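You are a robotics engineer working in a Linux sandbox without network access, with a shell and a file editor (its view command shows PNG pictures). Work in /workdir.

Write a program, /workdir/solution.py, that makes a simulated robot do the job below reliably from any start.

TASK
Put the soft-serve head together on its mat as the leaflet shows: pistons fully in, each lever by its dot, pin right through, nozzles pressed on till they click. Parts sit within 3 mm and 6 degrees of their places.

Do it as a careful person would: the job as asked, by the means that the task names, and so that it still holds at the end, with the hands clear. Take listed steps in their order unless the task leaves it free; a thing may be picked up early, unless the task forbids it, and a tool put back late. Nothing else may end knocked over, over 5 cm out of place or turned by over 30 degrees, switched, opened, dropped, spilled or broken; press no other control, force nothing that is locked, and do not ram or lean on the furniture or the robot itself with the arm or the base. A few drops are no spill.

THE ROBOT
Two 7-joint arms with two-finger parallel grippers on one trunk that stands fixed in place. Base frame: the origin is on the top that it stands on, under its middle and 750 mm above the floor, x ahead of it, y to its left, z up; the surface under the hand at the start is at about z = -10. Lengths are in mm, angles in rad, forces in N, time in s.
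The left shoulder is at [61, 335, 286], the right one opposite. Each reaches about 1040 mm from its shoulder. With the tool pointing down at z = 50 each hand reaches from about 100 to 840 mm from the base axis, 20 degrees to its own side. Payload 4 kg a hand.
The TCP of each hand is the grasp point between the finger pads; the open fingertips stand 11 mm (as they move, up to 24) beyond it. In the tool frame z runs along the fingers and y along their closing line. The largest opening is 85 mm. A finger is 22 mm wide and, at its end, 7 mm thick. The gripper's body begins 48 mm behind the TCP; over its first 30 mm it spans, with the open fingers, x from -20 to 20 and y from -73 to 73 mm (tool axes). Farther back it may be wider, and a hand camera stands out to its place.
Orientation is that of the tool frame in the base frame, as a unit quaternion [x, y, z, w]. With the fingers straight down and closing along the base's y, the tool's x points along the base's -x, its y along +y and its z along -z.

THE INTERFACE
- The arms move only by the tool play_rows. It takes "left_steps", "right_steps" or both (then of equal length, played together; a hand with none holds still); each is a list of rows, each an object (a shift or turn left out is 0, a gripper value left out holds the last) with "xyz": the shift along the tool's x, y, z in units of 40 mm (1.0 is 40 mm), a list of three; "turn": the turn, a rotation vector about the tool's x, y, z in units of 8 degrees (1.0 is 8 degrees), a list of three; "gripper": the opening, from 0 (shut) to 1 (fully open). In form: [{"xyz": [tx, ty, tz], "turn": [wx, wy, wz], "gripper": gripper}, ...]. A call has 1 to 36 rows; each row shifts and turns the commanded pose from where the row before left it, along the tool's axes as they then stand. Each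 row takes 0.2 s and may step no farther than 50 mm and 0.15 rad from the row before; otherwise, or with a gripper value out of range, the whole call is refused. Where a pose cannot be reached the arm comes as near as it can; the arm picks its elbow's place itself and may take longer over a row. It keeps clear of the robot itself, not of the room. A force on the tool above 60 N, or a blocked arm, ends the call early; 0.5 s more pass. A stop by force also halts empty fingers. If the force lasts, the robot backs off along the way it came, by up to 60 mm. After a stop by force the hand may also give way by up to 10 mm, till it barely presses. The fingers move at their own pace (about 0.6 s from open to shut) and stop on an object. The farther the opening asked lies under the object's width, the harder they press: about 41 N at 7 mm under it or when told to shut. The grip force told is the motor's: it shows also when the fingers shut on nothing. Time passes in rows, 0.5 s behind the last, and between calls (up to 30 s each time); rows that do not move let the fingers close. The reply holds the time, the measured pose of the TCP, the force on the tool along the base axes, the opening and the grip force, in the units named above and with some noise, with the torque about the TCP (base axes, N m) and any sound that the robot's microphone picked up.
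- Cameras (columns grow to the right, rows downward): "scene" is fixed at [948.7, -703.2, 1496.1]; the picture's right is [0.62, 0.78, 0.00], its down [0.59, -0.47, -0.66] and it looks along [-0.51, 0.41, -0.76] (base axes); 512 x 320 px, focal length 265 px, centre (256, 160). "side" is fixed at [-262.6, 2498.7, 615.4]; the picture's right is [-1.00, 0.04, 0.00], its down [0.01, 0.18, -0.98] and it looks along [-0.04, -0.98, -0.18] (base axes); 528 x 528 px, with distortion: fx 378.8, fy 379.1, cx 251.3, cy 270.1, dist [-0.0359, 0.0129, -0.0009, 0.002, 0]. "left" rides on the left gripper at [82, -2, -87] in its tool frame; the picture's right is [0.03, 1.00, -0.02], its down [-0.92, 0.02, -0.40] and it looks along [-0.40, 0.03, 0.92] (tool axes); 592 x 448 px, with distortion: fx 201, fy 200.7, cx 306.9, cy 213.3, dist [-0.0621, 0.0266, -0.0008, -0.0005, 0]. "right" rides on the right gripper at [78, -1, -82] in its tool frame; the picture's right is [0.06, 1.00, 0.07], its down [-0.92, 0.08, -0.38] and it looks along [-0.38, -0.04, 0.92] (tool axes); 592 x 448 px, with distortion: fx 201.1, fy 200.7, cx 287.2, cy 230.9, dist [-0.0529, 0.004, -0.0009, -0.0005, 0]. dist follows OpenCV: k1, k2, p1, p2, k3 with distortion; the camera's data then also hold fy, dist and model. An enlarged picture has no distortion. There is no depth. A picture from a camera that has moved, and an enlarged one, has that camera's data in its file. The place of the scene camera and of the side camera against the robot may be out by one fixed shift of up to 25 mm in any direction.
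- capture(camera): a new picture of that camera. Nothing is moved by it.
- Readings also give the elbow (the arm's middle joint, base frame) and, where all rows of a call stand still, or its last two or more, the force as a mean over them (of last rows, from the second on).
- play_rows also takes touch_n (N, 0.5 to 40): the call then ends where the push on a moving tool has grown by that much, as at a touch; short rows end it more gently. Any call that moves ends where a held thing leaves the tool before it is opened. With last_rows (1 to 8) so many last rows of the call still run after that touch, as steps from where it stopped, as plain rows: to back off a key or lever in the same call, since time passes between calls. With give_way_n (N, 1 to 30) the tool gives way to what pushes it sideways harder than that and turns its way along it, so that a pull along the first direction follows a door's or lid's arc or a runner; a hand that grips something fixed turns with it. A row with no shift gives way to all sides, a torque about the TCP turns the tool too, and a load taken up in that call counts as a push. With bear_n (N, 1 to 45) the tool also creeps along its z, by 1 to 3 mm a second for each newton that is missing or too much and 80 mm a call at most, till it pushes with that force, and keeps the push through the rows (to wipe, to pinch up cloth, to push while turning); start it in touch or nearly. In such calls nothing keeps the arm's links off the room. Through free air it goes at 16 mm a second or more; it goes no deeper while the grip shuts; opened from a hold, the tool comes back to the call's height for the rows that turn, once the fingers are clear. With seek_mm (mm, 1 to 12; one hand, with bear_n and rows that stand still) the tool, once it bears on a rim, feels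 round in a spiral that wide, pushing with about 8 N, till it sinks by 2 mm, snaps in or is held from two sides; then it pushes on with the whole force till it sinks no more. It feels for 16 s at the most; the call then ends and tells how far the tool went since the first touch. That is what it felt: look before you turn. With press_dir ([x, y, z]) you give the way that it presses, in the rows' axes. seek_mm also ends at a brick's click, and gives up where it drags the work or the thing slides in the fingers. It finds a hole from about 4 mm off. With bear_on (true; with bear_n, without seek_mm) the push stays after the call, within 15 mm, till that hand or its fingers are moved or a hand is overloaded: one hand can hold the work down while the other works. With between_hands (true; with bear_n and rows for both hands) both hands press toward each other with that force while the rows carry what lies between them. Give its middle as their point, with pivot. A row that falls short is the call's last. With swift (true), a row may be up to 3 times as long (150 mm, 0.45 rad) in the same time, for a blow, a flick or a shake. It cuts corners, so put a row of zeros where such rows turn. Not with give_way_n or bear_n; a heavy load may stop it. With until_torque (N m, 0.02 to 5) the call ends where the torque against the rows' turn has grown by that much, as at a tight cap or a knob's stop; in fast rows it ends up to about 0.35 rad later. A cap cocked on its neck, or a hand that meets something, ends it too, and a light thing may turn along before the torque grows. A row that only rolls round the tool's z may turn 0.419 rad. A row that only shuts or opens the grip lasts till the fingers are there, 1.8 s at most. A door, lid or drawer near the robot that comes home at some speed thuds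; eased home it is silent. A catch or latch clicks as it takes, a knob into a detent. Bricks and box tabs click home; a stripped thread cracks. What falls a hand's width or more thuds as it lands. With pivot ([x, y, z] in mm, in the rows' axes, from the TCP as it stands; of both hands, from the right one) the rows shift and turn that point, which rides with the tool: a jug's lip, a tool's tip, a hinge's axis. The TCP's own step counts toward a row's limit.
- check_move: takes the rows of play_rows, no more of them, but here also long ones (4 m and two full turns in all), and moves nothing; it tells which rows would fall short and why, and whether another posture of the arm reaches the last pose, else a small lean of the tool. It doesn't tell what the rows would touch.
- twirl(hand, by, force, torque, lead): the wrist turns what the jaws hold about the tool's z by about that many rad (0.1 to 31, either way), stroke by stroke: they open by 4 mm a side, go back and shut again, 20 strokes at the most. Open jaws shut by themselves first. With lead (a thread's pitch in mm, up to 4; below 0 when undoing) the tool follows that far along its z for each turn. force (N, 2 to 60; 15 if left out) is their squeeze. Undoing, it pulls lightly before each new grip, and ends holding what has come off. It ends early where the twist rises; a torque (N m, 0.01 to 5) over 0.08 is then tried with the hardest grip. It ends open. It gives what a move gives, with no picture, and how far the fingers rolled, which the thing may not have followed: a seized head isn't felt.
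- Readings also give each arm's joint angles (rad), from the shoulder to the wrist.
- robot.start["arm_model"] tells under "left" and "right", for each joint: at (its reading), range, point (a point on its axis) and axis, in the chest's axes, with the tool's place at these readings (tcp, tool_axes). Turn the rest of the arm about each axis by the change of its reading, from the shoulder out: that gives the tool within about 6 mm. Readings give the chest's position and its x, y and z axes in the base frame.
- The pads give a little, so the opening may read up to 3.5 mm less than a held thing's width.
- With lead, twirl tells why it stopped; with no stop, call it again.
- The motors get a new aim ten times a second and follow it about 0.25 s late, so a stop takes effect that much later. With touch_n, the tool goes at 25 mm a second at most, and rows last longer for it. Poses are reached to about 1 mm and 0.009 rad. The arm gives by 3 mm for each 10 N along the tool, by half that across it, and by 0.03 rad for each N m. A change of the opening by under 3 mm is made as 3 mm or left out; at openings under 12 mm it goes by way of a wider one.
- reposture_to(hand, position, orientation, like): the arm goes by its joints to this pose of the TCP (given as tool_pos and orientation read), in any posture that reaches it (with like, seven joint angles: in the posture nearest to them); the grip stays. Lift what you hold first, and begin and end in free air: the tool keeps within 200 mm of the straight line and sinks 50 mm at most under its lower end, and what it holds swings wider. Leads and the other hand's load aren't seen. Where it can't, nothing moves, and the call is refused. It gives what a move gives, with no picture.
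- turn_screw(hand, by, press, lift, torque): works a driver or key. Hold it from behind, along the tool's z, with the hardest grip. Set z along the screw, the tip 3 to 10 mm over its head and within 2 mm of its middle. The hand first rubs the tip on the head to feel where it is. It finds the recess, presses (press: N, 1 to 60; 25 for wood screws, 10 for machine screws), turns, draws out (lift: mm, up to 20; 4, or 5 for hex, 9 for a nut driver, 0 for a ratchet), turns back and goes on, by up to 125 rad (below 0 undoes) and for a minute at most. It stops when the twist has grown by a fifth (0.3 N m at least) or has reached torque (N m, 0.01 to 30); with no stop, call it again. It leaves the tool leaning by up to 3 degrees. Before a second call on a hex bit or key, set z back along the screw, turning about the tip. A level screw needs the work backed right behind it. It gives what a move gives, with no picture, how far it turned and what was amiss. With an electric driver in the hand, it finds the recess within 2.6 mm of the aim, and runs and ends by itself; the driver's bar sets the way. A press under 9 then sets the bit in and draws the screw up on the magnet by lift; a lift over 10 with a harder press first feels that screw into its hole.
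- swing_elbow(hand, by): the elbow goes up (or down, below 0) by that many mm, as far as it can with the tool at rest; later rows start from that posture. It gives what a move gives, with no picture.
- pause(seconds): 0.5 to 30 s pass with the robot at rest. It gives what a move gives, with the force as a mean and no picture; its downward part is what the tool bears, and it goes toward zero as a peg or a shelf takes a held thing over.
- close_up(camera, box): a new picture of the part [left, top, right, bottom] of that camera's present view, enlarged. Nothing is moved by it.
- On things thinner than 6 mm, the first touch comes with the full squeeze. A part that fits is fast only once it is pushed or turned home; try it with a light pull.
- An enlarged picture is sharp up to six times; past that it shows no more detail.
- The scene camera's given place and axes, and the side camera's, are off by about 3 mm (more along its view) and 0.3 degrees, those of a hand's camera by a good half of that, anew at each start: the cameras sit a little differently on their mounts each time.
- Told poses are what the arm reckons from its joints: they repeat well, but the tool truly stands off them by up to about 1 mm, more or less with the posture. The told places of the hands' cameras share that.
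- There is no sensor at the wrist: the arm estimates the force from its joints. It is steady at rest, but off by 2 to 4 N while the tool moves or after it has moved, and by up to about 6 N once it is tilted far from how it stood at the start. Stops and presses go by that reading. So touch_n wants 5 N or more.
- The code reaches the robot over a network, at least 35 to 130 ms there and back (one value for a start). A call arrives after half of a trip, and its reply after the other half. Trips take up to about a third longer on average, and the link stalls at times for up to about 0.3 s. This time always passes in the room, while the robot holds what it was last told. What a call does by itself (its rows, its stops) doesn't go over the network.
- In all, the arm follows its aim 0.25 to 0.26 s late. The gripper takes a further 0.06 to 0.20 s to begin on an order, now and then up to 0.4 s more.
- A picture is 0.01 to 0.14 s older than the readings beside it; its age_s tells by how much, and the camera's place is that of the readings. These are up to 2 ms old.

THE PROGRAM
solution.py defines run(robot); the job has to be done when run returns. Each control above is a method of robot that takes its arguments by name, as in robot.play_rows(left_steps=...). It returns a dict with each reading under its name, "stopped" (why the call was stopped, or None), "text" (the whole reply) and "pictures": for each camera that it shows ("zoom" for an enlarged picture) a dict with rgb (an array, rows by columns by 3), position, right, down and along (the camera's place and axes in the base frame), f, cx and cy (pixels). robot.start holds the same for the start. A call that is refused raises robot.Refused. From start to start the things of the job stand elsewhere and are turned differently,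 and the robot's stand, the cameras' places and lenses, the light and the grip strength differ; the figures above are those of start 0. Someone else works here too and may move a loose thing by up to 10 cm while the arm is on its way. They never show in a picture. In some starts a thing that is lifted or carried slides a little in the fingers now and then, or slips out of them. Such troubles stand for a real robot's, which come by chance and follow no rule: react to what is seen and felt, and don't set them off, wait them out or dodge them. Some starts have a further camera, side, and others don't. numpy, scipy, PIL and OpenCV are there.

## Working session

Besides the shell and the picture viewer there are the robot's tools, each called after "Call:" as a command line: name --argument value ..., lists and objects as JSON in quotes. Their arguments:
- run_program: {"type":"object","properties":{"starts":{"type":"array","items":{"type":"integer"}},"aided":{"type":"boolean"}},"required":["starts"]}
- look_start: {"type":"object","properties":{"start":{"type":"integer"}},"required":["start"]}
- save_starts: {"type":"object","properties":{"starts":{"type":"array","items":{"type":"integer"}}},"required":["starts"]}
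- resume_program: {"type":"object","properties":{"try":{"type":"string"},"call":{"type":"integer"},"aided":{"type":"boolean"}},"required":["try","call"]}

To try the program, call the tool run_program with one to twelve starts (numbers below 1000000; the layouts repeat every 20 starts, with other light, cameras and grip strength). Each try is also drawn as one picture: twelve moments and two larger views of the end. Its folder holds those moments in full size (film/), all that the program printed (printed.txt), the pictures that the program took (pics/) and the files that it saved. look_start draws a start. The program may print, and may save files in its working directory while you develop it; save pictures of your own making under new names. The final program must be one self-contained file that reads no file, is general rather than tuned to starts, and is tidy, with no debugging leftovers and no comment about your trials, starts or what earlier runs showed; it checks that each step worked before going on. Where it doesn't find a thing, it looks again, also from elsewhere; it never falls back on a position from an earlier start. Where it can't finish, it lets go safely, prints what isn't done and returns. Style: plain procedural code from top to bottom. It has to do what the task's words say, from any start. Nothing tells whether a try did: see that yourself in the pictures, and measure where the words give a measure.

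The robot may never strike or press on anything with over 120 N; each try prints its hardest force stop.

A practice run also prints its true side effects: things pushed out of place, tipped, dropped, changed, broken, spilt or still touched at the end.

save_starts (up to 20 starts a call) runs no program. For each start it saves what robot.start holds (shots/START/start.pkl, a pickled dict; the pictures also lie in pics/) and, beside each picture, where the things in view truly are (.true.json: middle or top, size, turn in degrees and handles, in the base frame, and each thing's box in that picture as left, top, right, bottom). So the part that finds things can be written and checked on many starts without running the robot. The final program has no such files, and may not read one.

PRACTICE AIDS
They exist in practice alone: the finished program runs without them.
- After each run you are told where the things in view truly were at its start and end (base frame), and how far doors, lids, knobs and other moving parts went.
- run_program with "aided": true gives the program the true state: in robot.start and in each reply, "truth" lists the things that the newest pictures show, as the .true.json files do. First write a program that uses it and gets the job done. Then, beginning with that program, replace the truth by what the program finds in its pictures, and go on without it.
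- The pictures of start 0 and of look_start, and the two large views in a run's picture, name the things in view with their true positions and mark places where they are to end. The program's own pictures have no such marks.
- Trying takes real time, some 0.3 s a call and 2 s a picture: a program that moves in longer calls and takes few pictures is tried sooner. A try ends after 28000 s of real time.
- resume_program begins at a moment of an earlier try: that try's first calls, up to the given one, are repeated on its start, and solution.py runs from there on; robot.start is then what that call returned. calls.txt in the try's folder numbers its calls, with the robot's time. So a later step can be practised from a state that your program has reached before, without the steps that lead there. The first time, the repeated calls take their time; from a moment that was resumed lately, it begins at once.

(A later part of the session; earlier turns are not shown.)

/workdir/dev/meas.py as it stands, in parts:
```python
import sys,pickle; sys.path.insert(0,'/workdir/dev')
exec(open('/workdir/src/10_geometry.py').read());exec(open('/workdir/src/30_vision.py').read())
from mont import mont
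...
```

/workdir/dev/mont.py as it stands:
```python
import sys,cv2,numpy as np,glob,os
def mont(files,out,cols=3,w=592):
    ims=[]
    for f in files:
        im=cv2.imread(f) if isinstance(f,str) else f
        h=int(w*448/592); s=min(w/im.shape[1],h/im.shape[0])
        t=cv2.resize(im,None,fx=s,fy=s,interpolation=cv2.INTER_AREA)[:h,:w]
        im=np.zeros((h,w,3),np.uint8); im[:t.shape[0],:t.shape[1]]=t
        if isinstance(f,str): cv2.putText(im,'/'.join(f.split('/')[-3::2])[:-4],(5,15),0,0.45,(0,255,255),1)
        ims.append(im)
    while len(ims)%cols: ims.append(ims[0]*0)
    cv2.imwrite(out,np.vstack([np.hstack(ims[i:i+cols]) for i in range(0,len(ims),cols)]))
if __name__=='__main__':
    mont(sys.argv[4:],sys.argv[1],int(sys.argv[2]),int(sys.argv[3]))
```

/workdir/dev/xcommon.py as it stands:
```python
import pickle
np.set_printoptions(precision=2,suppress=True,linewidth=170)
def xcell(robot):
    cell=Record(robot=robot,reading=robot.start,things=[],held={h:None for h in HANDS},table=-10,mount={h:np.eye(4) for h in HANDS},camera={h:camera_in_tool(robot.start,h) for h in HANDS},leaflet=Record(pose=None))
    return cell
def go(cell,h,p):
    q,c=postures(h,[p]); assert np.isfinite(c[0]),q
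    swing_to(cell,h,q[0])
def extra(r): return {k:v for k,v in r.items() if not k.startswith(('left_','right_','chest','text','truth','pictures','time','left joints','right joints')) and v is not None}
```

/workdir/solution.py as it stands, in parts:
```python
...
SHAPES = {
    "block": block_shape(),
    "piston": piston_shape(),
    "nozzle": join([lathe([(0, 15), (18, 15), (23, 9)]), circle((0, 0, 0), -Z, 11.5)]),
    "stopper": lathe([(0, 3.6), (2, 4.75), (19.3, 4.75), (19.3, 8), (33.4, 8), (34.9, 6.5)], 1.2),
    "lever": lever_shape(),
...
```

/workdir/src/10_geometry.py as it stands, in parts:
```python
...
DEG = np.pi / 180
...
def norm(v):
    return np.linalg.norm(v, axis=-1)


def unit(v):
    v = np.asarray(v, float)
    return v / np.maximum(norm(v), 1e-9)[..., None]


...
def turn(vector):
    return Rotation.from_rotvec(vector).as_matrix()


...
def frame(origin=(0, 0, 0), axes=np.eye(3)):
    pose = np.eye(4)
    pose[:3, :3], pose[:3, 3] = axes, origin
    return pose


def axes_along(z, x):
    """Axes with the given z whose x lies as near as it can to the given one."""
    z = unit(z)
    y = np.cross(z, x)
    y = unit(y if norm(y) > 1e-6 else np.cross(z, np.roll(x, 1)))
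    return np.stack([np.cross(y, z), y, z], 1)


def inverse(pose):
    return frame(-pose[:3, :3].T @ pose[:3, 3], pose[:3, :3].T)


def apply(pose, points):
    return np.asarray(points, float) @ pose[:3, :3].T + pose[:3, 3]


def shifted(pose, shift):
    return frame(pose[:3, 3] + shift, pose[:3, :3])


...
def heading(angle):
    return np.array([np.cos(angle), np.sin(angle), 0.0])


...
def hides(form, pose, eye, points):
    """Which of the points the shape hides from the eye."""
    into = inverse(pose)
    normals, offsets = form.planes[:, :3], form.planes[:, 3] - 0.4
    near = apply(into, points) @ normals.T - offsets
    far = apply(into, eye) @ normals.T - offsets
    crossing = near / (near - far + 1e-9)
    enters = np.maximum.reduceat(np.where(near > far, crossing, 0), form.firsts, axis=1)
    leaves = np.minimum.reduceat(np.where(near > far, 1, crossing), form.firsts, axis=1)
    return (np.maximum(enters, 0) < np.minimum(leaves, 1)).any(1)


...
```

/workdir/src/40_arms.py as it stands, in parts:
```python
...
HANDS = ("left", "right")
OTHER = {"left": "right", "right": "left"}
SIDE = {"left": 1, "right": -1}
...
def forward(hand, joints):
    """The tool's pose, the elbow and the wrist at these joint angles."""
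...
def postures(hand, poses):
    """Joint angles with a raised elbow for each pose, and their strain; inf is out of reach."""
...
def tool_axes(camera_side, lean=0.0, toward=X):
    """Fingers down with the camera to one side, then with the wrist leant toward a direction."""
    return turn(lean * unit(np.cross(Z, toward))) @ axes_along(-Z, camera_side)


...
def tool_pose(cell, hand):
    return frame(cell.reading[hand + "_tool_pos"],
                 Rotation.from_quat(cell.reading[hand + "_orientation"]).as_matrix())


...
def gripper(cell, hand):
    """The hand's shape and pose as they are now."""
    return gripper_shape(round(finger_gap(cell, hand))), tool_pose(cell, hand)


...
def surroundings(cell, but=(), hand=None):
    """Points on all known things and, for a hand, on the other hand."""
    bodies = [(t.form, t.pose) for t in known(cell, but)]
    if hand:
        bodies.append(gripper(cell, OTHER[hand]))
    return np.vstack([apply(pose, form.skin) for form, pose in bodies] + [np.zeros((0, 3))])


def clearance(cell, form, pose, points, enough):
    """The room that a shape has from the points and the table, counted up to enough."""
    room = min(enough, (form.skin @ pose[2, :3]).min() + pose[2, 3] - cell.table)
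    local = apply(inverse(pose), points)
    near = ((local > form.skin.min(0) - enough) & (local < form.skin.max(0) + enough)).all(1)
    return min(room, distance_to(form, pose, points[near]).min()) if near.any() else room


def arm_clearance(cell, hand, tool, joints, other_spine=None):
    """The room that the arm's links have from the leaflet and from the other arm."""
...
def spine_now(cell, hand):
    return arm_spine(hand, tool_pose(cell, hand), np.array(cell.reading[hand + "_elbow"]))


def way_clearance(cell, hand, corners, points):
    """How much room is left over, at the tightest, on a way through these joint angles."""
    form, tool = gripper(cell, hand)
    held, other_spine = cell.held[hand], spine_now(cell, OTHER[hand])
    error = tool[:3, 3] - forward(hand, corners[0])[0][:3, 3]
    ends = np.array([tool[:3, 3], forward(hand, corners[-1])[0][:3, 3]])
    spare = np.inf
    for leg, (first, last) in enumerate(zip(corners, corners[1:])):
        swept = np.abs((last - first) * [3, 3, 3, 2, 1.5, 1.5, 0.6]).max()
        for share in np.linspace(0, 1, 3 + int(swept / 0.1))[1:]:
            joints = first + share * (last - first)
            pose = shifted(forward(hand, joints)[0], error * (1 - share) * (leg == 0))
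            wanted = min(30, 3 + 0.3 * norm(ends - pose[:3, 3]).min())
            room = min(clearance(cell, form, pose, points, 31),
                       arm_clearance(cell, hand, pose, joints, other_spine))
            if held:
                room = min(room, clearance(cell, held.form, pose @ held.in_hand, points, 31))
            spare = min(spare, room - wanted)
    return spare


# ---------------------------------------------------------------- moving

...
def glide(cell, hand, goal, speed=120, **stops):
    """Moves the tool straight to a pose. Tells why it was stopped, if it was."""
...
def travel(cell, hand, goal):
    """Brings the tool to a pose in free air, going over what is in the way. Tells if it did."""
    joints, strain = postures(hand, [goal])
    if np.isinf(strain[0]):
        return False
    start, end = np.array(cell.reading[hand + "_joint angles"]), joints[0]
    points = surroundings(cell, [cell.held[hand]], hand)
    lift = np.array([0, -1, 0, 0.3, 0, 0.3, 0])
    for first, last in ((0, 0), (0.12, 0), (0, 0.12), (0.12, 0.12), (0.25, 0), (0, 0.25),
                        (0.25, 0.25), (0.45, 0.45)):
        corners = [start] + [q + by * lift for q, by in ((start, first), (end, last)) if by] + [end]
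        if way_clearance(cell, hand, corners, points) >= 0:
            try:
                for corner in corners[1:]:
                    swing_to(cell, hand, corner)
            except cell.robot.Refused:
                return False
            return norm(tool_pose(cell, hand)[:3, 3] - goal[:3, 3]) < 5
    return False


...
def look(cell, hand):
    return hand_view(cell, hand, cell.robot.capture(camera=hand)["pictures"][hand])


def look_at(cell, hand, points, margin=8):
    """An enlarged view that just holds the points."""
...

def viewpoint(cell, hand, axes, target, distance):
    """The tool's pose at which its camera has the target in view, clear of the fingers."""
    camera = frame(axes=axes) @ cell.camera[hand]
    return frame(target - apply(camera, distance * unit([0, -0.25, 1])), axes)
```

View /workdir/v/a.png

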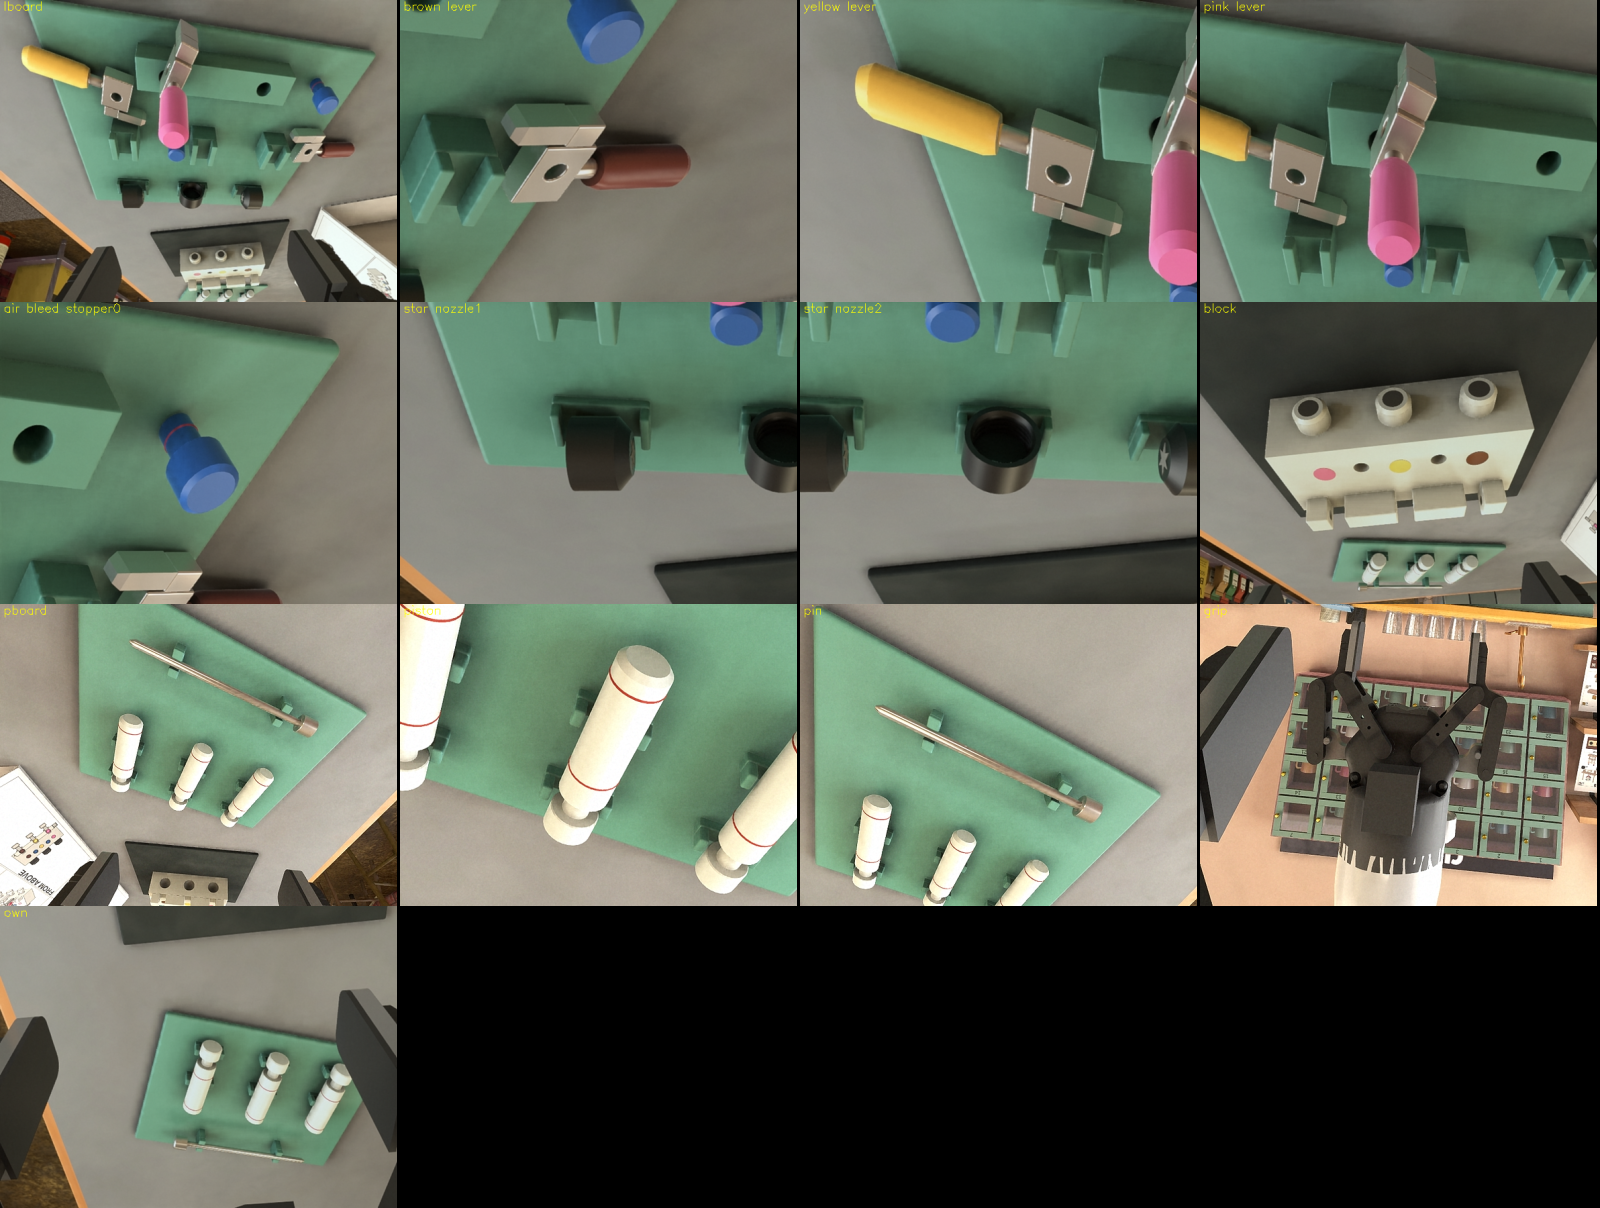

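```bash
cd /workdir && ls -la v runs/002_start1 runs/003_start1; cat runs/002_start1/calls.txt runs/003_start1/calls.txt | cut -c1-150 | head -70; ls -la --time-style=full-iso runs/007_start1 runs/007_start18
```

```text
runs/002_start1:
total 1368
drwxr-xr-x  4 agent agent    4096 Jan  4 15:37 .
drwxr-xr-x 10 agent agent    4096 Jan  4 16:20 ..
-rw-r--r--  1 agent agent     137 Jan  1  1970 calls.txt
drwxr-xr-x  2 agent agent    4096 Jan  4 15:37 film
-rw-r--r--  1 agent agent 1367723 Jan  1  1970 film.png
drwxr-xr-x  2 agent agent    4096 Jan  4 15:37 pics
-rw-r--r--  1 agent agent    4281 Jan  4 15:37 printed.txt
-rw-r--r--  1 agent agent    2242 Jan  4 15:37 solution.py

runs/003_start1:
total 1436
drwxr-xr-x  4 agent agent    4096 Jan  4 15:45 .
drwxr-xr-x 10 agent agent    4096 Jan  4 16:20 ..
-rw-r--r--  1 agent agent     540 Jan  1  1970 calls.txt
drwxr-xr-x  2 agent agent    4096 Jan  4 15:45 film
-rw-r--r--  1 agent agent 1439472 Jan  1  1970 film.png
drwxr-xr-x  2 agent agent    4096 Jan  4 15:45 pics
-rw-r--r--  1 agent agent    1140 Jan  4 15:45 printed.txt
-rw-r--r--  1 agent agent    3390 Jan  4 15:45 solution.py

v:
total 3696
drwxr-xr-x 2 agent agent    4096 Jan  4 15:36 .
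drwxr-xr-x 9 agent agent    4096 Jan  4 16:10 ..
-rw-r--r-- 1 agent agent 1946297 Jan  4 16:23 a.png
-rw-r--r-- 1 agent agent 1824803 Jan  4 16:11 b.png
1 2.6 s play_rows
2 4.7 s play_rows
3 4.7 s capture
4 4.8 s close_up
5 4.9 s close_up
6 5.0 s close_up
7 5.1 s close_up
8 5.2 s close_up
1 2.1 s play_rows
2 2.2 s capture
3 2.3 s close_up
4 2.4 s close_up
5 2.5 s close_up
6 2.5 s close_up
7 4.7 s play_rows
8 4.7 s capture
9 4.9 s close_up
10 5.0 s close_up
11 5.1 s close_up
12 6.6 s play_rows
13 6.7 s capture
14 6.8 s close_up
15 8.9 s play_rows
16 9.0 s capture
17 9.1 s close_up
18 9.2 s close_up
19 9.3 s close_up
20 9.4 s close_up
21 9.5 s close_up
22 9.6 s close_up
23 9.7 s close_up
24 9.8 s close_up
25 9.9 s close_up
26 11.3 s play_rows
27 13.7 s play_rows
28 13.7 s check_move
29 14.5 s play_rows
30 14.6 s capture
runs/007_start1:
total 45616
drwxr-xr-x  4 agent agent     4096 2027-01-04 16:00:55.457370829 +0000 .
drwxr-xr-x 10 agent agent     4096 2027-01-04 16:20:04.521406357 +0000 ..
-rw-r--r--  1 agent agent     1973 1970-01-01 00:00:00.000000000 +0000 calls.txt
drwxr-xr-x  2 agent agent     4096 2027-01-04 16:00:55.445370829 +0000 film
-rw-r--r--  1 agent agent  1754005 1970-01-01 00:00:00.000000000 +0000 film.png
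-rw-r--r--  1 agent agent 44918877 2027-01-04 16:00:46.953370566 +0000 out.pkl
drwxr-xr-x  2 agent agent     4096 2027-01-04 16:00:46.923515986 +0000 pics
-rw-r--r--  1 agent agent      137 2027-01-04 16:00:39.521581853 +0000 printed.txt
-rw-r--r--  1 agent agent     6746 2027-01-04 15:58:19.793868261 +0000 solution.py

runs/007_start18:
total 1264
drwxr-xr-x  4 agent agent    4096 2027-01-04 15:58:53.985367073 +0000 .
drwxr-xr-x 10 agent agent    4096 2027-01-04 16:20:04.521406357 +0000 ..
-rw-r--r--  1 agent agent      43 1970-01-01 00:00:00.000000000 +0000 calls.txt
drwxr-xr-x  2 agent agent    4096 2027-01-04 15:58:53.981367073 +0000 film
-rw-r--r--  1 agent agent 1260611 1970-01-01 00:00:00.000000000 +0000 film.png
drwxr-xr-x  2 agent agent    4096 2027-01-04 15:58:34.544610542 +0000 pics
-rw-r--r--  1 agent agent     425 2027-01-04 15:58:48.777189405 +0000 printed.txt
-rw-r--r--  1 agent agent    6746 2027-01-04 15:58:34.257259251 +0000 solution.py
```

```bash
cd /workdir && ls runs/003_start1/pics runs/002_start1/pics runs/005_start1/pics | grep png | tr '\n' ' '; python dev/mont.py v/a.png 6 260 runs/003_start1/pics/0{0,1,2,3}*zoom.png runs/002_start1/pics/*zoom.png
```

```text
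000_left.png 000_right.png 000_scene.png 000_side.png 003_right.png 004_zoom.png 005_zoom.png 006_zoom.png 008_zoom.png 009_zoom.png 000_left.png 000_right.png 000_scene.png 000_side.png 002_left.png 003_zoom.png 004_zoom.png 005_zoom.png 006_zoom.png 008_right.png 009_zoom.png 010_zoom.png 011_zoom.png 014_right.png 015_zoom.png 017_right.png 018_zoom.png 019_zoom.png 020_zoom.png 021_zoom.png 022_zoom.png 023_zoom.png 024_zoom.png 025_zoom.png 026_zoom.png 032_right.png 000_left.png 000_right.png 000_scene.png 000_side.png 006_right.png 007_zoom.png [ WARN:0@0.151] global loadsave.cpp:275 findDecoder imread_('runs/003_start1/pics/03*zoom.png'): can't open/read file: check file path/integrity
Traceback (most recent call last):
  File "/workdir/dev/mont.py", line 14, in <module>
    mont(sys.argv[4:],sys.argv[1],int(sys.argv[2]),int(sys.argv[3]))
    ~~~~^^^^^^^^^^^^^^^^^^^^^^^^^^^^^^^^^^^^^^^^^^^^^^^^^^^^^^^^^^^^
  File "/workdir/dev/mont.py", line 6, in mont
    h=int(w*448/592); s=min(w/im.shape[1],h/im.shape[0])
                              ^^^^^^^^
AttributeError: 'NoneType' object has no attribute 'shape'
```

View /workdir/v/a.png

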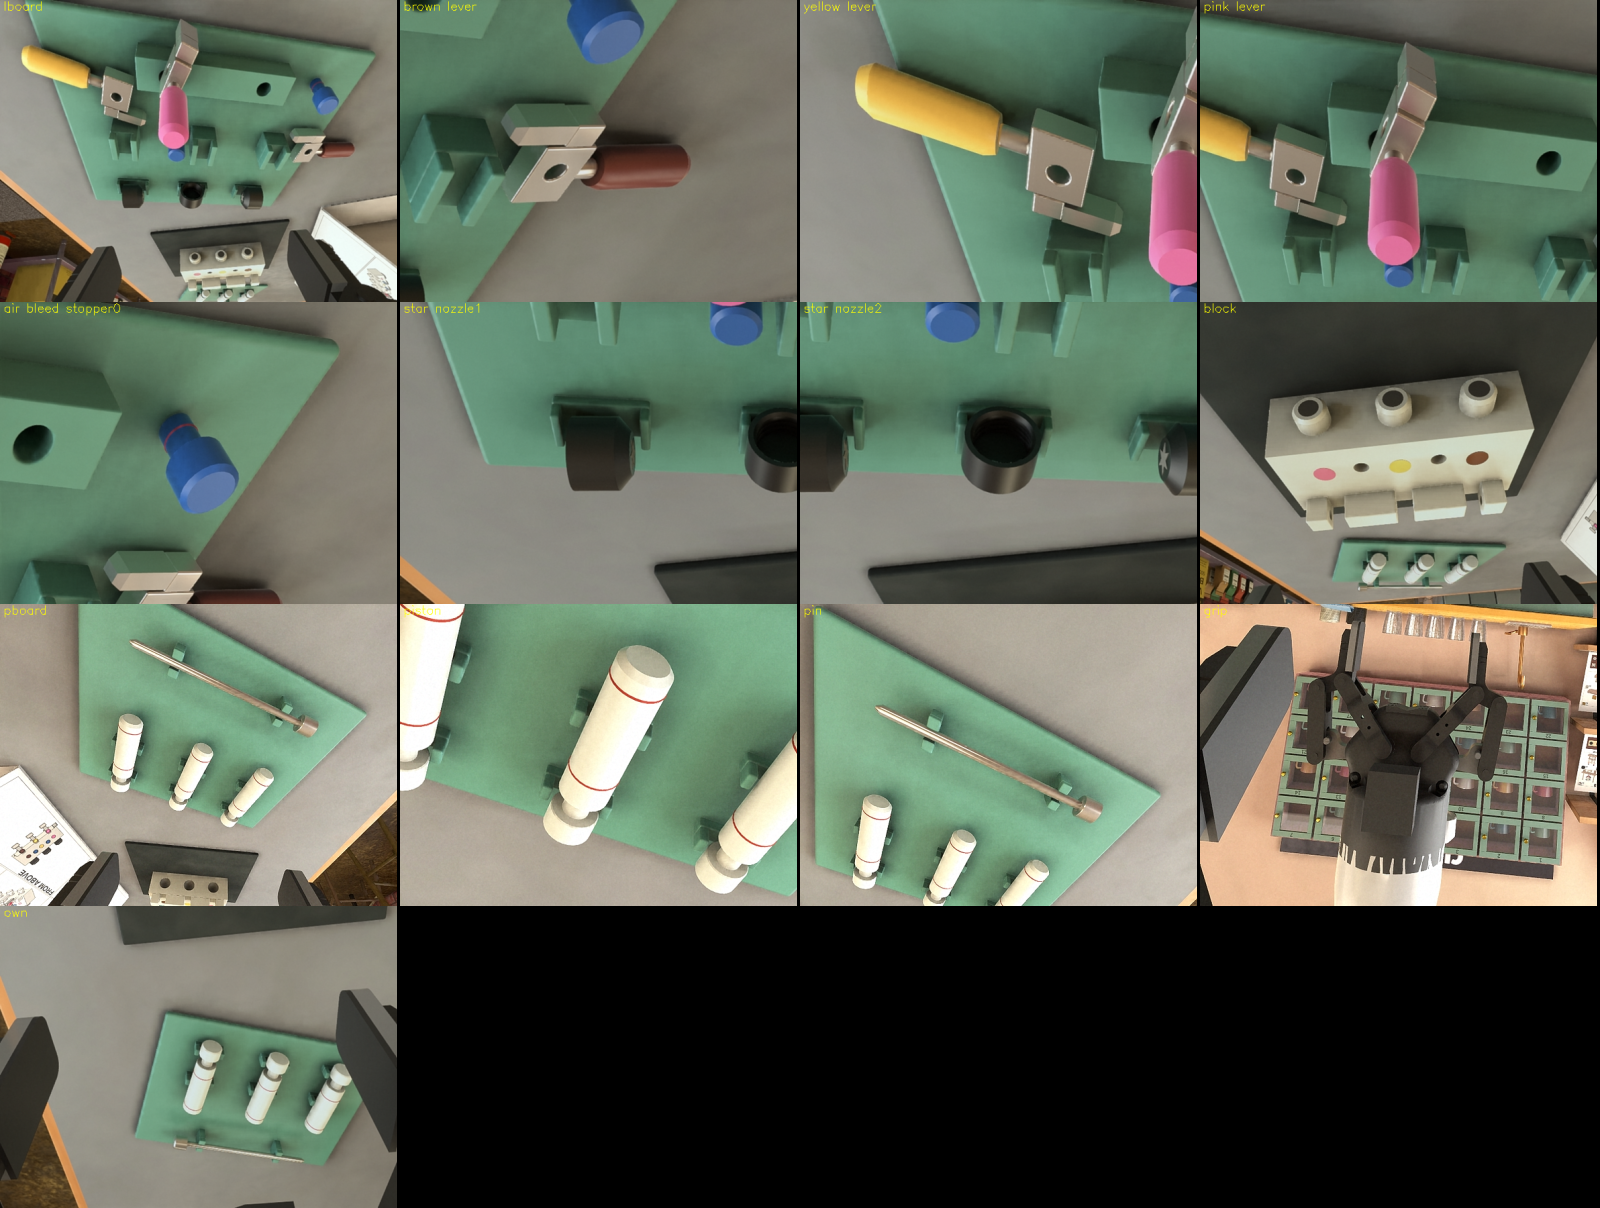

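```bash
cd /workdir && python - <<'E'
import pickle,numpy as np,os
np.set_printoptions(precision=1,suppress=True,linewidth=200)
for s in sorted(int(x) for x in os.listdir('shots')):
    f=f'shots/{s}/start.pkl'
    if not os.path.exists(f): continue
    d=pickle.load(open(f,'rb'))
    print(s,np.round(d['left_tool_pos']),np.array(d['left_joint angles']),np.round(d['right_tool_pos']),np.array(d['right_joint angles']),np.round(d['pictures']['scene']['position']),round(d['pictures']['scene']['f']))
E
```

```text
0 [460. 438. 257.] [ 0.2  0.3  0.7  1.7 -0.2  1.2 -2.6] [ 501. -507.  306.] [ 0.1  0.5  0.9  1.4 -0.4  1.4 -2.4] [ 949. -703. 1496.] 265
1 [443. 125. 304.] [ 0.1  0.4 -0.6  1.5  0.2  1.4  2.4] [ 486. -312.  296.] [-0.7  0.6 -1.2  1.5  0.6  1.4  2.6] [1239. -936. 1300.] 296
2 [465. 281. 340.] [-0.6  0.4 -1.1  1.5  0.4  1.5  2.7] [ 449. -100.  287.] [ 0.2  0.4 -0.5  1.5  0.2  1.3  2.4] [-71.  31. 805.] 210
3 [470. 398. 363.] [ 0.6  0.3  1.   1.4 -0.3  1.5 -2.7] [453. -77. 267.] [ 0.3  0.4 -0.4  1.5  0.2  1.3  2.4] [  951. -1284.   774.] 440
4 [434. 326. 351.] [ 2.2 -0.8  1.3  1.6  0.7  1.8  2.3] [372. -55. 355.] [ 0.6  0.3 -0.2  1.4  0.1  1.5  2.4] [  256. -1154.  1561.] 364
5 [431. 157. 331.] [-0.1  0.3 -0.7  1.5  0.2  1.4  2.5] [ 480. -255.  272.] [-0.6  0.6 -1.2  1.6  0.6  1.4  2.4] [1044. -858.  968.] 265
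6 [441. 131. 280.] [ 0.   0.4 -0.7  1.6  0.3  1.3  2.4] [ 496. -224.  279.] [-0.4  0.6 -1.1  1.5  0.5  1.4  2.4] [ 807. -988. 1132.] 273
7 [460.   8. 372.] [ 0.6  0.5 -0.1  1.   0.1  1.7  2.4] [ 372. -271.  346.] [ 2.1 -0.5  1.3  1.7  0.5  1.6  2.3] [ 320. 1522. 1452.] 248
8 [478. 259. 272.] [-0.4  0.4 -0.9  1.6  0.4  1.3  2.6] [ 502. -208.  294.] [-0.3  0.6 -1.   1.4  0.5  1.4  2.4] [1300. -990.  977.] 364
9 [435. 151. 259.] [-0.   0.4 -0.7  1.6  0.2  1.2  2.5] [ 484. -248.  285.] [-0.4  0.4 -0.8  1.5  0.3  1.3  2.6] [-58.  -9. 818.] 221
10 [360. 109. 366.] [ 0.3  0.2 -0.4  1.5  0.1  1.5  2.4] [ 460. -289.  291.] [-0.8  0.7 -1.5  1.6  0.7  1.5  2.4] [-67. -11. 804.] 202
11 [426. 174. 298.] [-0.3  0.4 -1.   1.6  0.3  1.3  2.4] [ 485. -246.  289.] [-0.4  0.4 -0.8  1.5  0.3  1.3  2.6] [-63.  -1. 808.] 216
12 [536.  87. 293.] [ 0.2  0.6 -0.6  1.1  0.3  1.5  2.5] [ 455. -299.  323.] [-0.8  0.6 -1.4  1.5  0.6  1.5  2.5] [ 457. -993. 1448.] 253
13 [408. 212. 361.] [-0.6  0.4 -1.4  1.5  0.4  1.5  2.4] [ 479. -257.  315.] [-0.6  0.5 -1.2  1.5  0.5  1.5  2.5] [ 1628. -1458.  1052.] 440
14 [409. 358. 293.] [ 2.  -0.8  1.3  1.8  0.8  1.6  2.3] [ 500. -510.  316.] [-0.   0.4  0.6  1.3 -0.2  1.4 -2.6] [1313. -989. 1426.] 380
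15 [422. 343. 348.] [ 2.1 -0.7  1.3  1.6  0.6  1.7  2.4] [454. -74. 280.] [ 0.3  0.4 -0.4  1.4  0.2  1.3  2.4] [-74.  13. 796.] 230
16 [511. 517. 256.] [ 0.1  0.6  0.8  1.4 -0.4  1.3 -2.4] [ 489. -534.  266.] [-0.   0.5  0.7  1.5 -0.3  1.3 -2.4] [ 671. -977. 1254.] 314
18 [433. 155. 270.] [-0.1  0.4 -0.7  1.6  0.2  1.2  2.5] [ 483. -249.  314.] [-0.5  0.5 -1.2  1.5  0.5  1.5  2.5] [-72. -16. 798.] 255
19 [432. 157. 289.] [-0.   0.3 -0.7  1.6  0.2  1.3  2.5] [ 371. -271.  328.] [ 2.1 -0.5  1.3  1.8  0.5  1.5  2.3] [-55.   2. 822.] 232
20 [437. 450. 314.] [ 0.5  0.3  1.1  1.6 -0.3  1.4 -2.5] [ 384. -460.  352.] [ 0.4  0.1  0.9  1.6 -0.1  1.4 -2.6] [1851. -457. 1576.] 360
21 [455.  65. 372.] [ 0.6  0.4  0.   1.2 -0.   1.6  2.6] [ 443. -315.  287.] [-0.9  0.7 -1.6  1.7  0.7  1.5  2.3] [ 1462. -1592.   874.] 440
22 [468. 277. 335.] [-0.7  0.5 -1.3  1.5  0.5  1.5  2.5] [ 468. -573.  283.] [-0.2  0.4  0.6  1.4 -0.2  1.3 -2.4] [  456. -1043.  1363.] 330
23 [436. 324. 343.] [-0.9  0.7 -1.7  1.5  0.7  1.7  2.4] [ 372. -486.  344.] [ 0.1  0.1  0.6  1.7 -0.1  1.4 -2.6] [-63.   5. 809.] 246
37 [434. 329. 335.] [ 2.1 -0.6  1.4  1.6  0.6  1.6  2.5] [457. -54. 366.] [ 0.5  0.4 -0.2  1.1  0.1  1.6  2.5] [  988. -1514.  1265.] 440
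41 [447. 106. 295.] [ 0.1  0.4 -0.6  1.5  0.2  1.3  2.4] [ 369. -274.  355.] [ 2.  -0.5  1.2  1.7  0.5  1.6  2.3] [ 1515. -1506.   951.] 440
57 [511. 363. 288.] [ 0.5  0.5  1.   1.5 -0.4  1.4 -2.7] [ 468. -572.  320.] [-0.1  0.4  0.7  1.3 -0.3  1.5 -2.4] [ 1017. -1486.   618.] 440
1001 [446. 110. 289.] [ 0.2  0.4 -0.5  1.5  0.2  1.3  2.4] [ 458. -294.  263.] [-0.8  0.7 -1.5  1.7  0.7  1.5  2.3] [  902. -1258.  1357.] 322
54321 [455.  62. 371.] [ 0.4  0.4 -0.3  1.1  0.1  1.6  2.5] [ 448. -308.  264.] [-0.8  0.7 -1.5  1.7  0.7  1.4  2.3] [ 1490. -1639.   604.] 440
999997 [513. 362. 304.] [ 0.7  0.5  1.2  1.5 -0.5  1.5 -2.6] [ 444. -119.  326.] [ 0.   0.4 -0.7  1.4  0.3  1.4  2.4] [-76.  31. 798.] 254
```

```bash
cd /workdir && python - <<'E'
import re
p='src/10_geometry.py';s=open(p).read()
s=s.replace("    return (np.maximum(enters, 0) < np.minimum(leaves, 1)).any(1)","    return ((np.maximum(enters, 0) < leaves) & (leaves < 1)).any(1)")
open(p,'w').write(s)
p='src/40_arms.py';s=open(p).read()
i=s.index("def viewpoint(")
s=s[:i]+'''def slope_up(azimuth, elevation):
    return np.cos(elevation * DEG) * heading(azimuth * DEG) + np.sin(elevation * DEG) * Z


def joint_travel(cell, hand, joints):
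    return np.abs(joints - cell.reading[hand + "_joint angles"]).max(-1)


def watch(cell, hand, target, side, distance, camera_side=np.zeros(3)):
    """Brings the hand's camera to see the target from about that side. Tells if it did."""
    sides = [unit(side)] + [slope_up(a, e) for e in (35, 50, 65, 80) for a in range(0, 360, 30)]
    sight = cell.camera[hand] @ frame(axes=axes_along([0, -0.2, 1], X))
    rolls = np.array([frame(axes=turn(a * DEG * Z)) @ inverse(sight) for a in range(0, 360, 30)])
    poses, costs = [], []
    for toward, farther in itertools.product(sides, (1, 1.35, 1.8)):
        tools = frame(target + farther * distance * toward, axes_along(-toward, X)) @ rolls
        poses.append(tools)
        costs.append(3 * norm(toward - unit(side)) + 1.5 * farther - tools[:, :3, 0] @ camera_side)
    poses = np.vstack(poses)
    joints, strain = postures(hand, poses)
    costs = np.concatenate(costs) + strain + 0.3 * joint_travel(cell, hand, joints)
    return any(travel(cell, hand, poses[i]) for i in np.argsort(costs)[:150])


'''
s=s.replace('''    points = surroundings(cell, [cell.held[hand]], hand)
    lift =''','''    points = surroundings(cell, [cell.held[hand]], hand)
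    if spare_room(cell, hand, goal, end, points) < 3:
        return False
    lift =''')
i=s.index("def way_clearance(");j=s.index("# ---------------------------------------------------------------- moving")
s=s[:i]+'''def spare_room(cell, hand, tool, joints, points):
    """The room that arm, hand and load would have in a posture, counted up to 30."""
    room = min(clearance(cell, gripper(cell, hand)[0], tool, points, 30),
               arm_clearance(cell, hand, tool, joints, spine_now(cell, OTHER[hand])))
    if held := cell.held[hand]:
        room = min(room, clearance(cell, held.form, tool @ held.in_hand, points, 30))
    return room


def way_is_free(cell, hand, corners, points):
    """Whether a way through these joint angles keeps clear, the more so away from its ends."""
    ends = np.array([tool_pose(cell, hand)[:3, 3], forward(hand, corners[-1])[0][:3, 3]])
    error = ends[0] - forward(hand, corners[0])[0][:3, 3]
    for leg, (first, last) in enumerate(zip(corners, corners[1:])):
        swept = np.abs((last - first) * [3, 3, 3, 2, 1.5, 1.5, 0.6]).max()
        for share in np.linspace(0, 1, 3 + int(swept / 0.1))[1:]:
            joints = first + share * (last - first)
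            pose = shifted(forward(hand, joints)[0], error * (1 - share) * (leg == 0))
            wanted = min(30, 3 + 0.3 * norm(ends - pose[:3, 3]).min())
            if spare_room(cell, hand, pose, joints, points) < wanted:
                return False
    return True


'''+s[j:]
s=s.replace("if way_clearance(cell, hand, corners, points) >= 0:","if way_is_free(cell, hand, corners, points):")
open(p,'w').write(s)
E
cat > dev/x2.py <<'E'
def run(robot):
    import time
    cell=xcell(robot);log=[]
    orig={k:getattr(robot,k) for k in ('capture','close_up')}
    TT={}
    class R:
        start=robot.start;Refused=robot.Refused
        def __getattr__(s,k):
            f=getattr(robot,k)
            if k not in orig: return f
            def g(**kw):
                r=f(**kw);p=dict(list(r['pictures'].values())[0]);p['rgb']=cv2.imencode('.png',p['rgb'])[1]
                log.append(dict(tag=tag[0],hand=kw['camera'],pic=p,reading={k:v for k,v in cell.reading.items() if k not in('pictures','truth','text')},truth=r.get('truth')))
                return r
            return g
    tag=[''];cell.robot=R()
    for h in HANDS:
        p=tool_pose(cell,h);glide(cell,h,shifted(p,Z*max(0,340-p[2,3])),200)
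        print(glide(cell,h,frame((480,330*SIDE[h],350),p[:3,:3]),200),extra(cell.reading))
    for h in HANDS:
        try: go(cell,h,frame((560,260*SIDE[h],320),tool_axes(X,20*DEG,-X)))
        except robot.Refused as e: print('REFUSED',e)
        print(h,cell.reading[h+'_joint angles'],cell.reading['time_s'],cell.reading['stopped'])
    tag[0]='over'
    for h in HANDS: look(cell,h)
    def truth():
        T={}
        for l in [l for l in log if l['pic'].get('dist') is not None][-2:]:
            for t in l['truth']: T[t['name'],tuple(np.round(np.array(t['centre'])/1))]=t
        return list(T.values())
    T=truth();g=lambda n:[t for t in T if t['name'].endswith(n)]
    b=g('block')[0];s=b['size'][0]/166
    B=frame(b['centre'],turn(Z*b['yaw']*DEG))@frame((0,6*s,-34*s));C=np.array(b['centre']);bp=apply(B,s*SHAPES['block'].skin)
    lf=g('leaflet')[0];tag[0]='leaflet'
    L=frame((*lf['centre'][:2],lf['foot_top_z'][0]),turn(Z*(lf['yaw']-90)*DEG))@frame((80,0,0))
    cell.leaflet=Record(form=SHAPES['leaflet'],pose=L);cell.things=[cell.leaflet,Record(form=SHAPES['block'],pose=B)]
    for h in HANDS: look_at(cell,h,apply(L,SHAPES['leaflet'].skin),30)
    tag[0]='block'
    for h in HANDS: look_at(cell,h,bp)
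    for az,el,d,cs in ((120,55,240,60),(60,60,200,-30)):
        for h in HANDS: print(watch(cell,h,C,slope_up(az*SIDE[h],el),d,2*heading(cs*SIDE[h]*DEG)),cell.reading['time_s'],time.process_time())
        tag[0]='block'
        for h in HANDS: look_at(cell,h,bp)
    for name,near in (('lever','right'),('piston','left')):
        c=np.array(g(name+' drying board')[0]['centre'])
        print(watch(cell,near,c,slope_up(110*SIDE[near],75),330),cell.reading['time_s'])
        print(watch(cell,OTHER[near],c,slope_up(-110*SIDE[near],55),380),cell.reading['time_s'],time.process_time())
        tag[0]=name+' area'
        for h in HANDS: look(cell,h)
        tag[0]='block'
        for h in HANDS: look_at(cell,h,bp)
        for t in truth():
            if t['name'].endswith(('lever','stopper','nozzle','lever drying board') if name=='lever' else ('piston','pin','piston drying board')):
                tag[0]=(t['name'],tuple(t['centre']))
                for h in HANDS: look_at(cell,h,np.array(t['centre']),max(t['size'])/2+25)
        if name=='lever': watch(cell,'left',C,slope_up(90,60),350)
    print('done',cell.reading['time_s'],time.process_time())
    pickle.dump(dict(log=log,T=T,camera=cell.camera),open('out.pkl','wb'))
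E
cat src/[1-4]*.py dev/xcommon.py dev/x2.py > solution.py
```

```text
(no output)
```

Call:
run_program --starts '[4]' --aided true

```text
start 4: the program crashed; ended at 57 s after 45 calls; force stops 0; side effects: none; picture: runs/010_start4/film.png
truly, at the start (base frame, mm): piston middle [786.0, 341.0, 20.0], turned 175.0 degrees; piston middle [710.0, 359.0, 20.0], turned -7.0 degrees; piston middle [635.0, 368.0, 20.0], turned 173.0 degrees; pivot pin middle [722.0, 469.0, 20.0], turned -97.0 degrees; brown lever middle [523.0, -204.0, 10.0], turned -60.0 degrees; yellow lever middle [679.0, -238.0, 10.0], turned 88.0 degrees; pink lever middle [592.0, -179.0, 21.0], turned -2.0 degrees; air bleed stopper middle [561.0, -232.0, 22.0], turned 38.0 degrees; air bleed stopper middle [502.0, -104.0, 20.0], turned -179.0 degrees; star nozzle middle [715.0, -106.0, 21.0], turned 78.0 degrees; star nozzle middle [636.0, -94.0, 21.0], turned -21.0 degrees; star nozzle middle [562.0, -74.0, 21.0], turned -20.0 degrees; soft-serve head leaflet middle [331.0, 141.0, 125.0], turned 76.0 degrees; dispenser block middle [604.0, 105.0, 33.0], turned -10.0 degrees; rubber bar mat middle [608.0, 127.0, -5.0], turned 80.0 degrees; lever drying board middle [621.0, -160.0, 13.0], turned 75.0 degrees
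truly, at the end (base frame, mm): piston middle [786.0, 341.0, 20.0], turned 175.0 degrees; piston middle [710.0, 359.0, 20.0], turned -7.0 degrees; piston middle [635.0, 368.0, 20.0], turned 173.0 degrees; pivot pin middle [722.0, 469.0, 20.0], turned -97.0 degrees; brown lever middle [523.0, -204.0, 10.0], turned -60.0 degrees; yellow lever middle [679.0, -238.0, 10.0], turned 88.0 degrees; pink lever middle [592.0, -179.0, 21.0], turned -2.0 degrees; air bleed stopper middle [561.0, -232.0, 22.0], turned 38.0 degrees; air bleed stopper middle [502.0, -104.0, 20.0], turned -179.0 degrees; star nozzle middle [715.0, -106.0, 21.0], turned 78.0 degrees; star nozzle middle [636.0, -94.0, 21.0], turned -21.0 degrees; star nozzle middle [562.0, -74.0, 21.0], turned -20.0 degrees; lever drying board middle [621.0, -160.0, 13.0], turned 75.0 degrees; dispenser block middle [604.0, 105.0, 33.0], turned -10.0 degrees; rubber bar mat middle [608.0, 127.0, -5.0], turned 80.0 degrees; soft-serve head leaflet middle [331.0, 141.0, 125.0], turned 76.0 degrees
None {}
None {}
left [0.201, 0.232, 0.031, 1.611, 0.066, 0.953, -0.201] 13.2 None
right [0.192, 0.236, 0.024, 1.606, 0.065, 0.96, -0.192] 23.4 None
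True 29.2 0.615709665
True 34.9 0.687524359
True 38.4 1.065061228
True 45.9 1.130706808
True 48.3
True 51.5 1.309852061
Traceback (most recent call last):
  File "solution.py", line 746, in run
    c=np.array(g(name+' drying board')[0]['centre'])
               ~~~~~~~~~~~~~~~~~~~~~~~^^^
IndexError: list index out of range
```

```bash
cd /workdir && python - <<'E'
p='dev/x2.py';s=open(p).read()
s=s.replace("c=np.array(g(name+' drying board')[0]['centre'])","c=apply(B,(35,-290 if name=='lever' else 300,10))")
s=s.replace("T=truth();g=","T=truth()+robot.start['truth'];g=")
s=s.replace("lf=g('leaflet')[0];tag[0]='leaflet'","lf=(g('leaflet')+[dict(centre=apply(B,(-277,20,0)),yaw=b['yaw']+90,foot_top_z=[0])])[0];tag[0]='leaflet'")
s=s.replace("print(watch(","assert (watch(").replace(",cell.reading['time_s'],time.process_time())\n        tag",")\n        tag").replace(",330),cell.reading['time_s'])",",330))")
s=s.replace("print(glide(cell,h,frame((480,330*SIDE[h],350),p[:3,:3]),200),extra(cell.reading))","glide(cell,h,frame((480,330*SIDE[h],350),p[:3,:3]),200)")
s=s.replace("        print(h,cell.reading[h+'_joint angles'],cell.reading['time_s'],cell.reading['stopped'])\n","")
open(p,'w').write(s)
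E
grep -n assert dev/x2.py; cat src/[1-4]*.py dev/xcommon.py dev/x2.py > solution.py; (for i in $(seq 40); do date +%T; free -m | sed -n 2p; ps -eo rss,pcpu,args | grep -c 'robot_lin[k]'; sleep 20; done > /tmp/mon.txt &) 
```

```text
40:        for h in HANDS: assert (watch(cell,h,C,slope_up(az*SIDE[h],el),d,2*heading(cs*SIDE[h]*DEG)))
45:        assert (watch(cell,near,c,slope_up(110*SIDE[near],75),330))
46:        assert (watch(cell,OTHER[near],c,slope_up(-110*SIDE[near],55),380))
```

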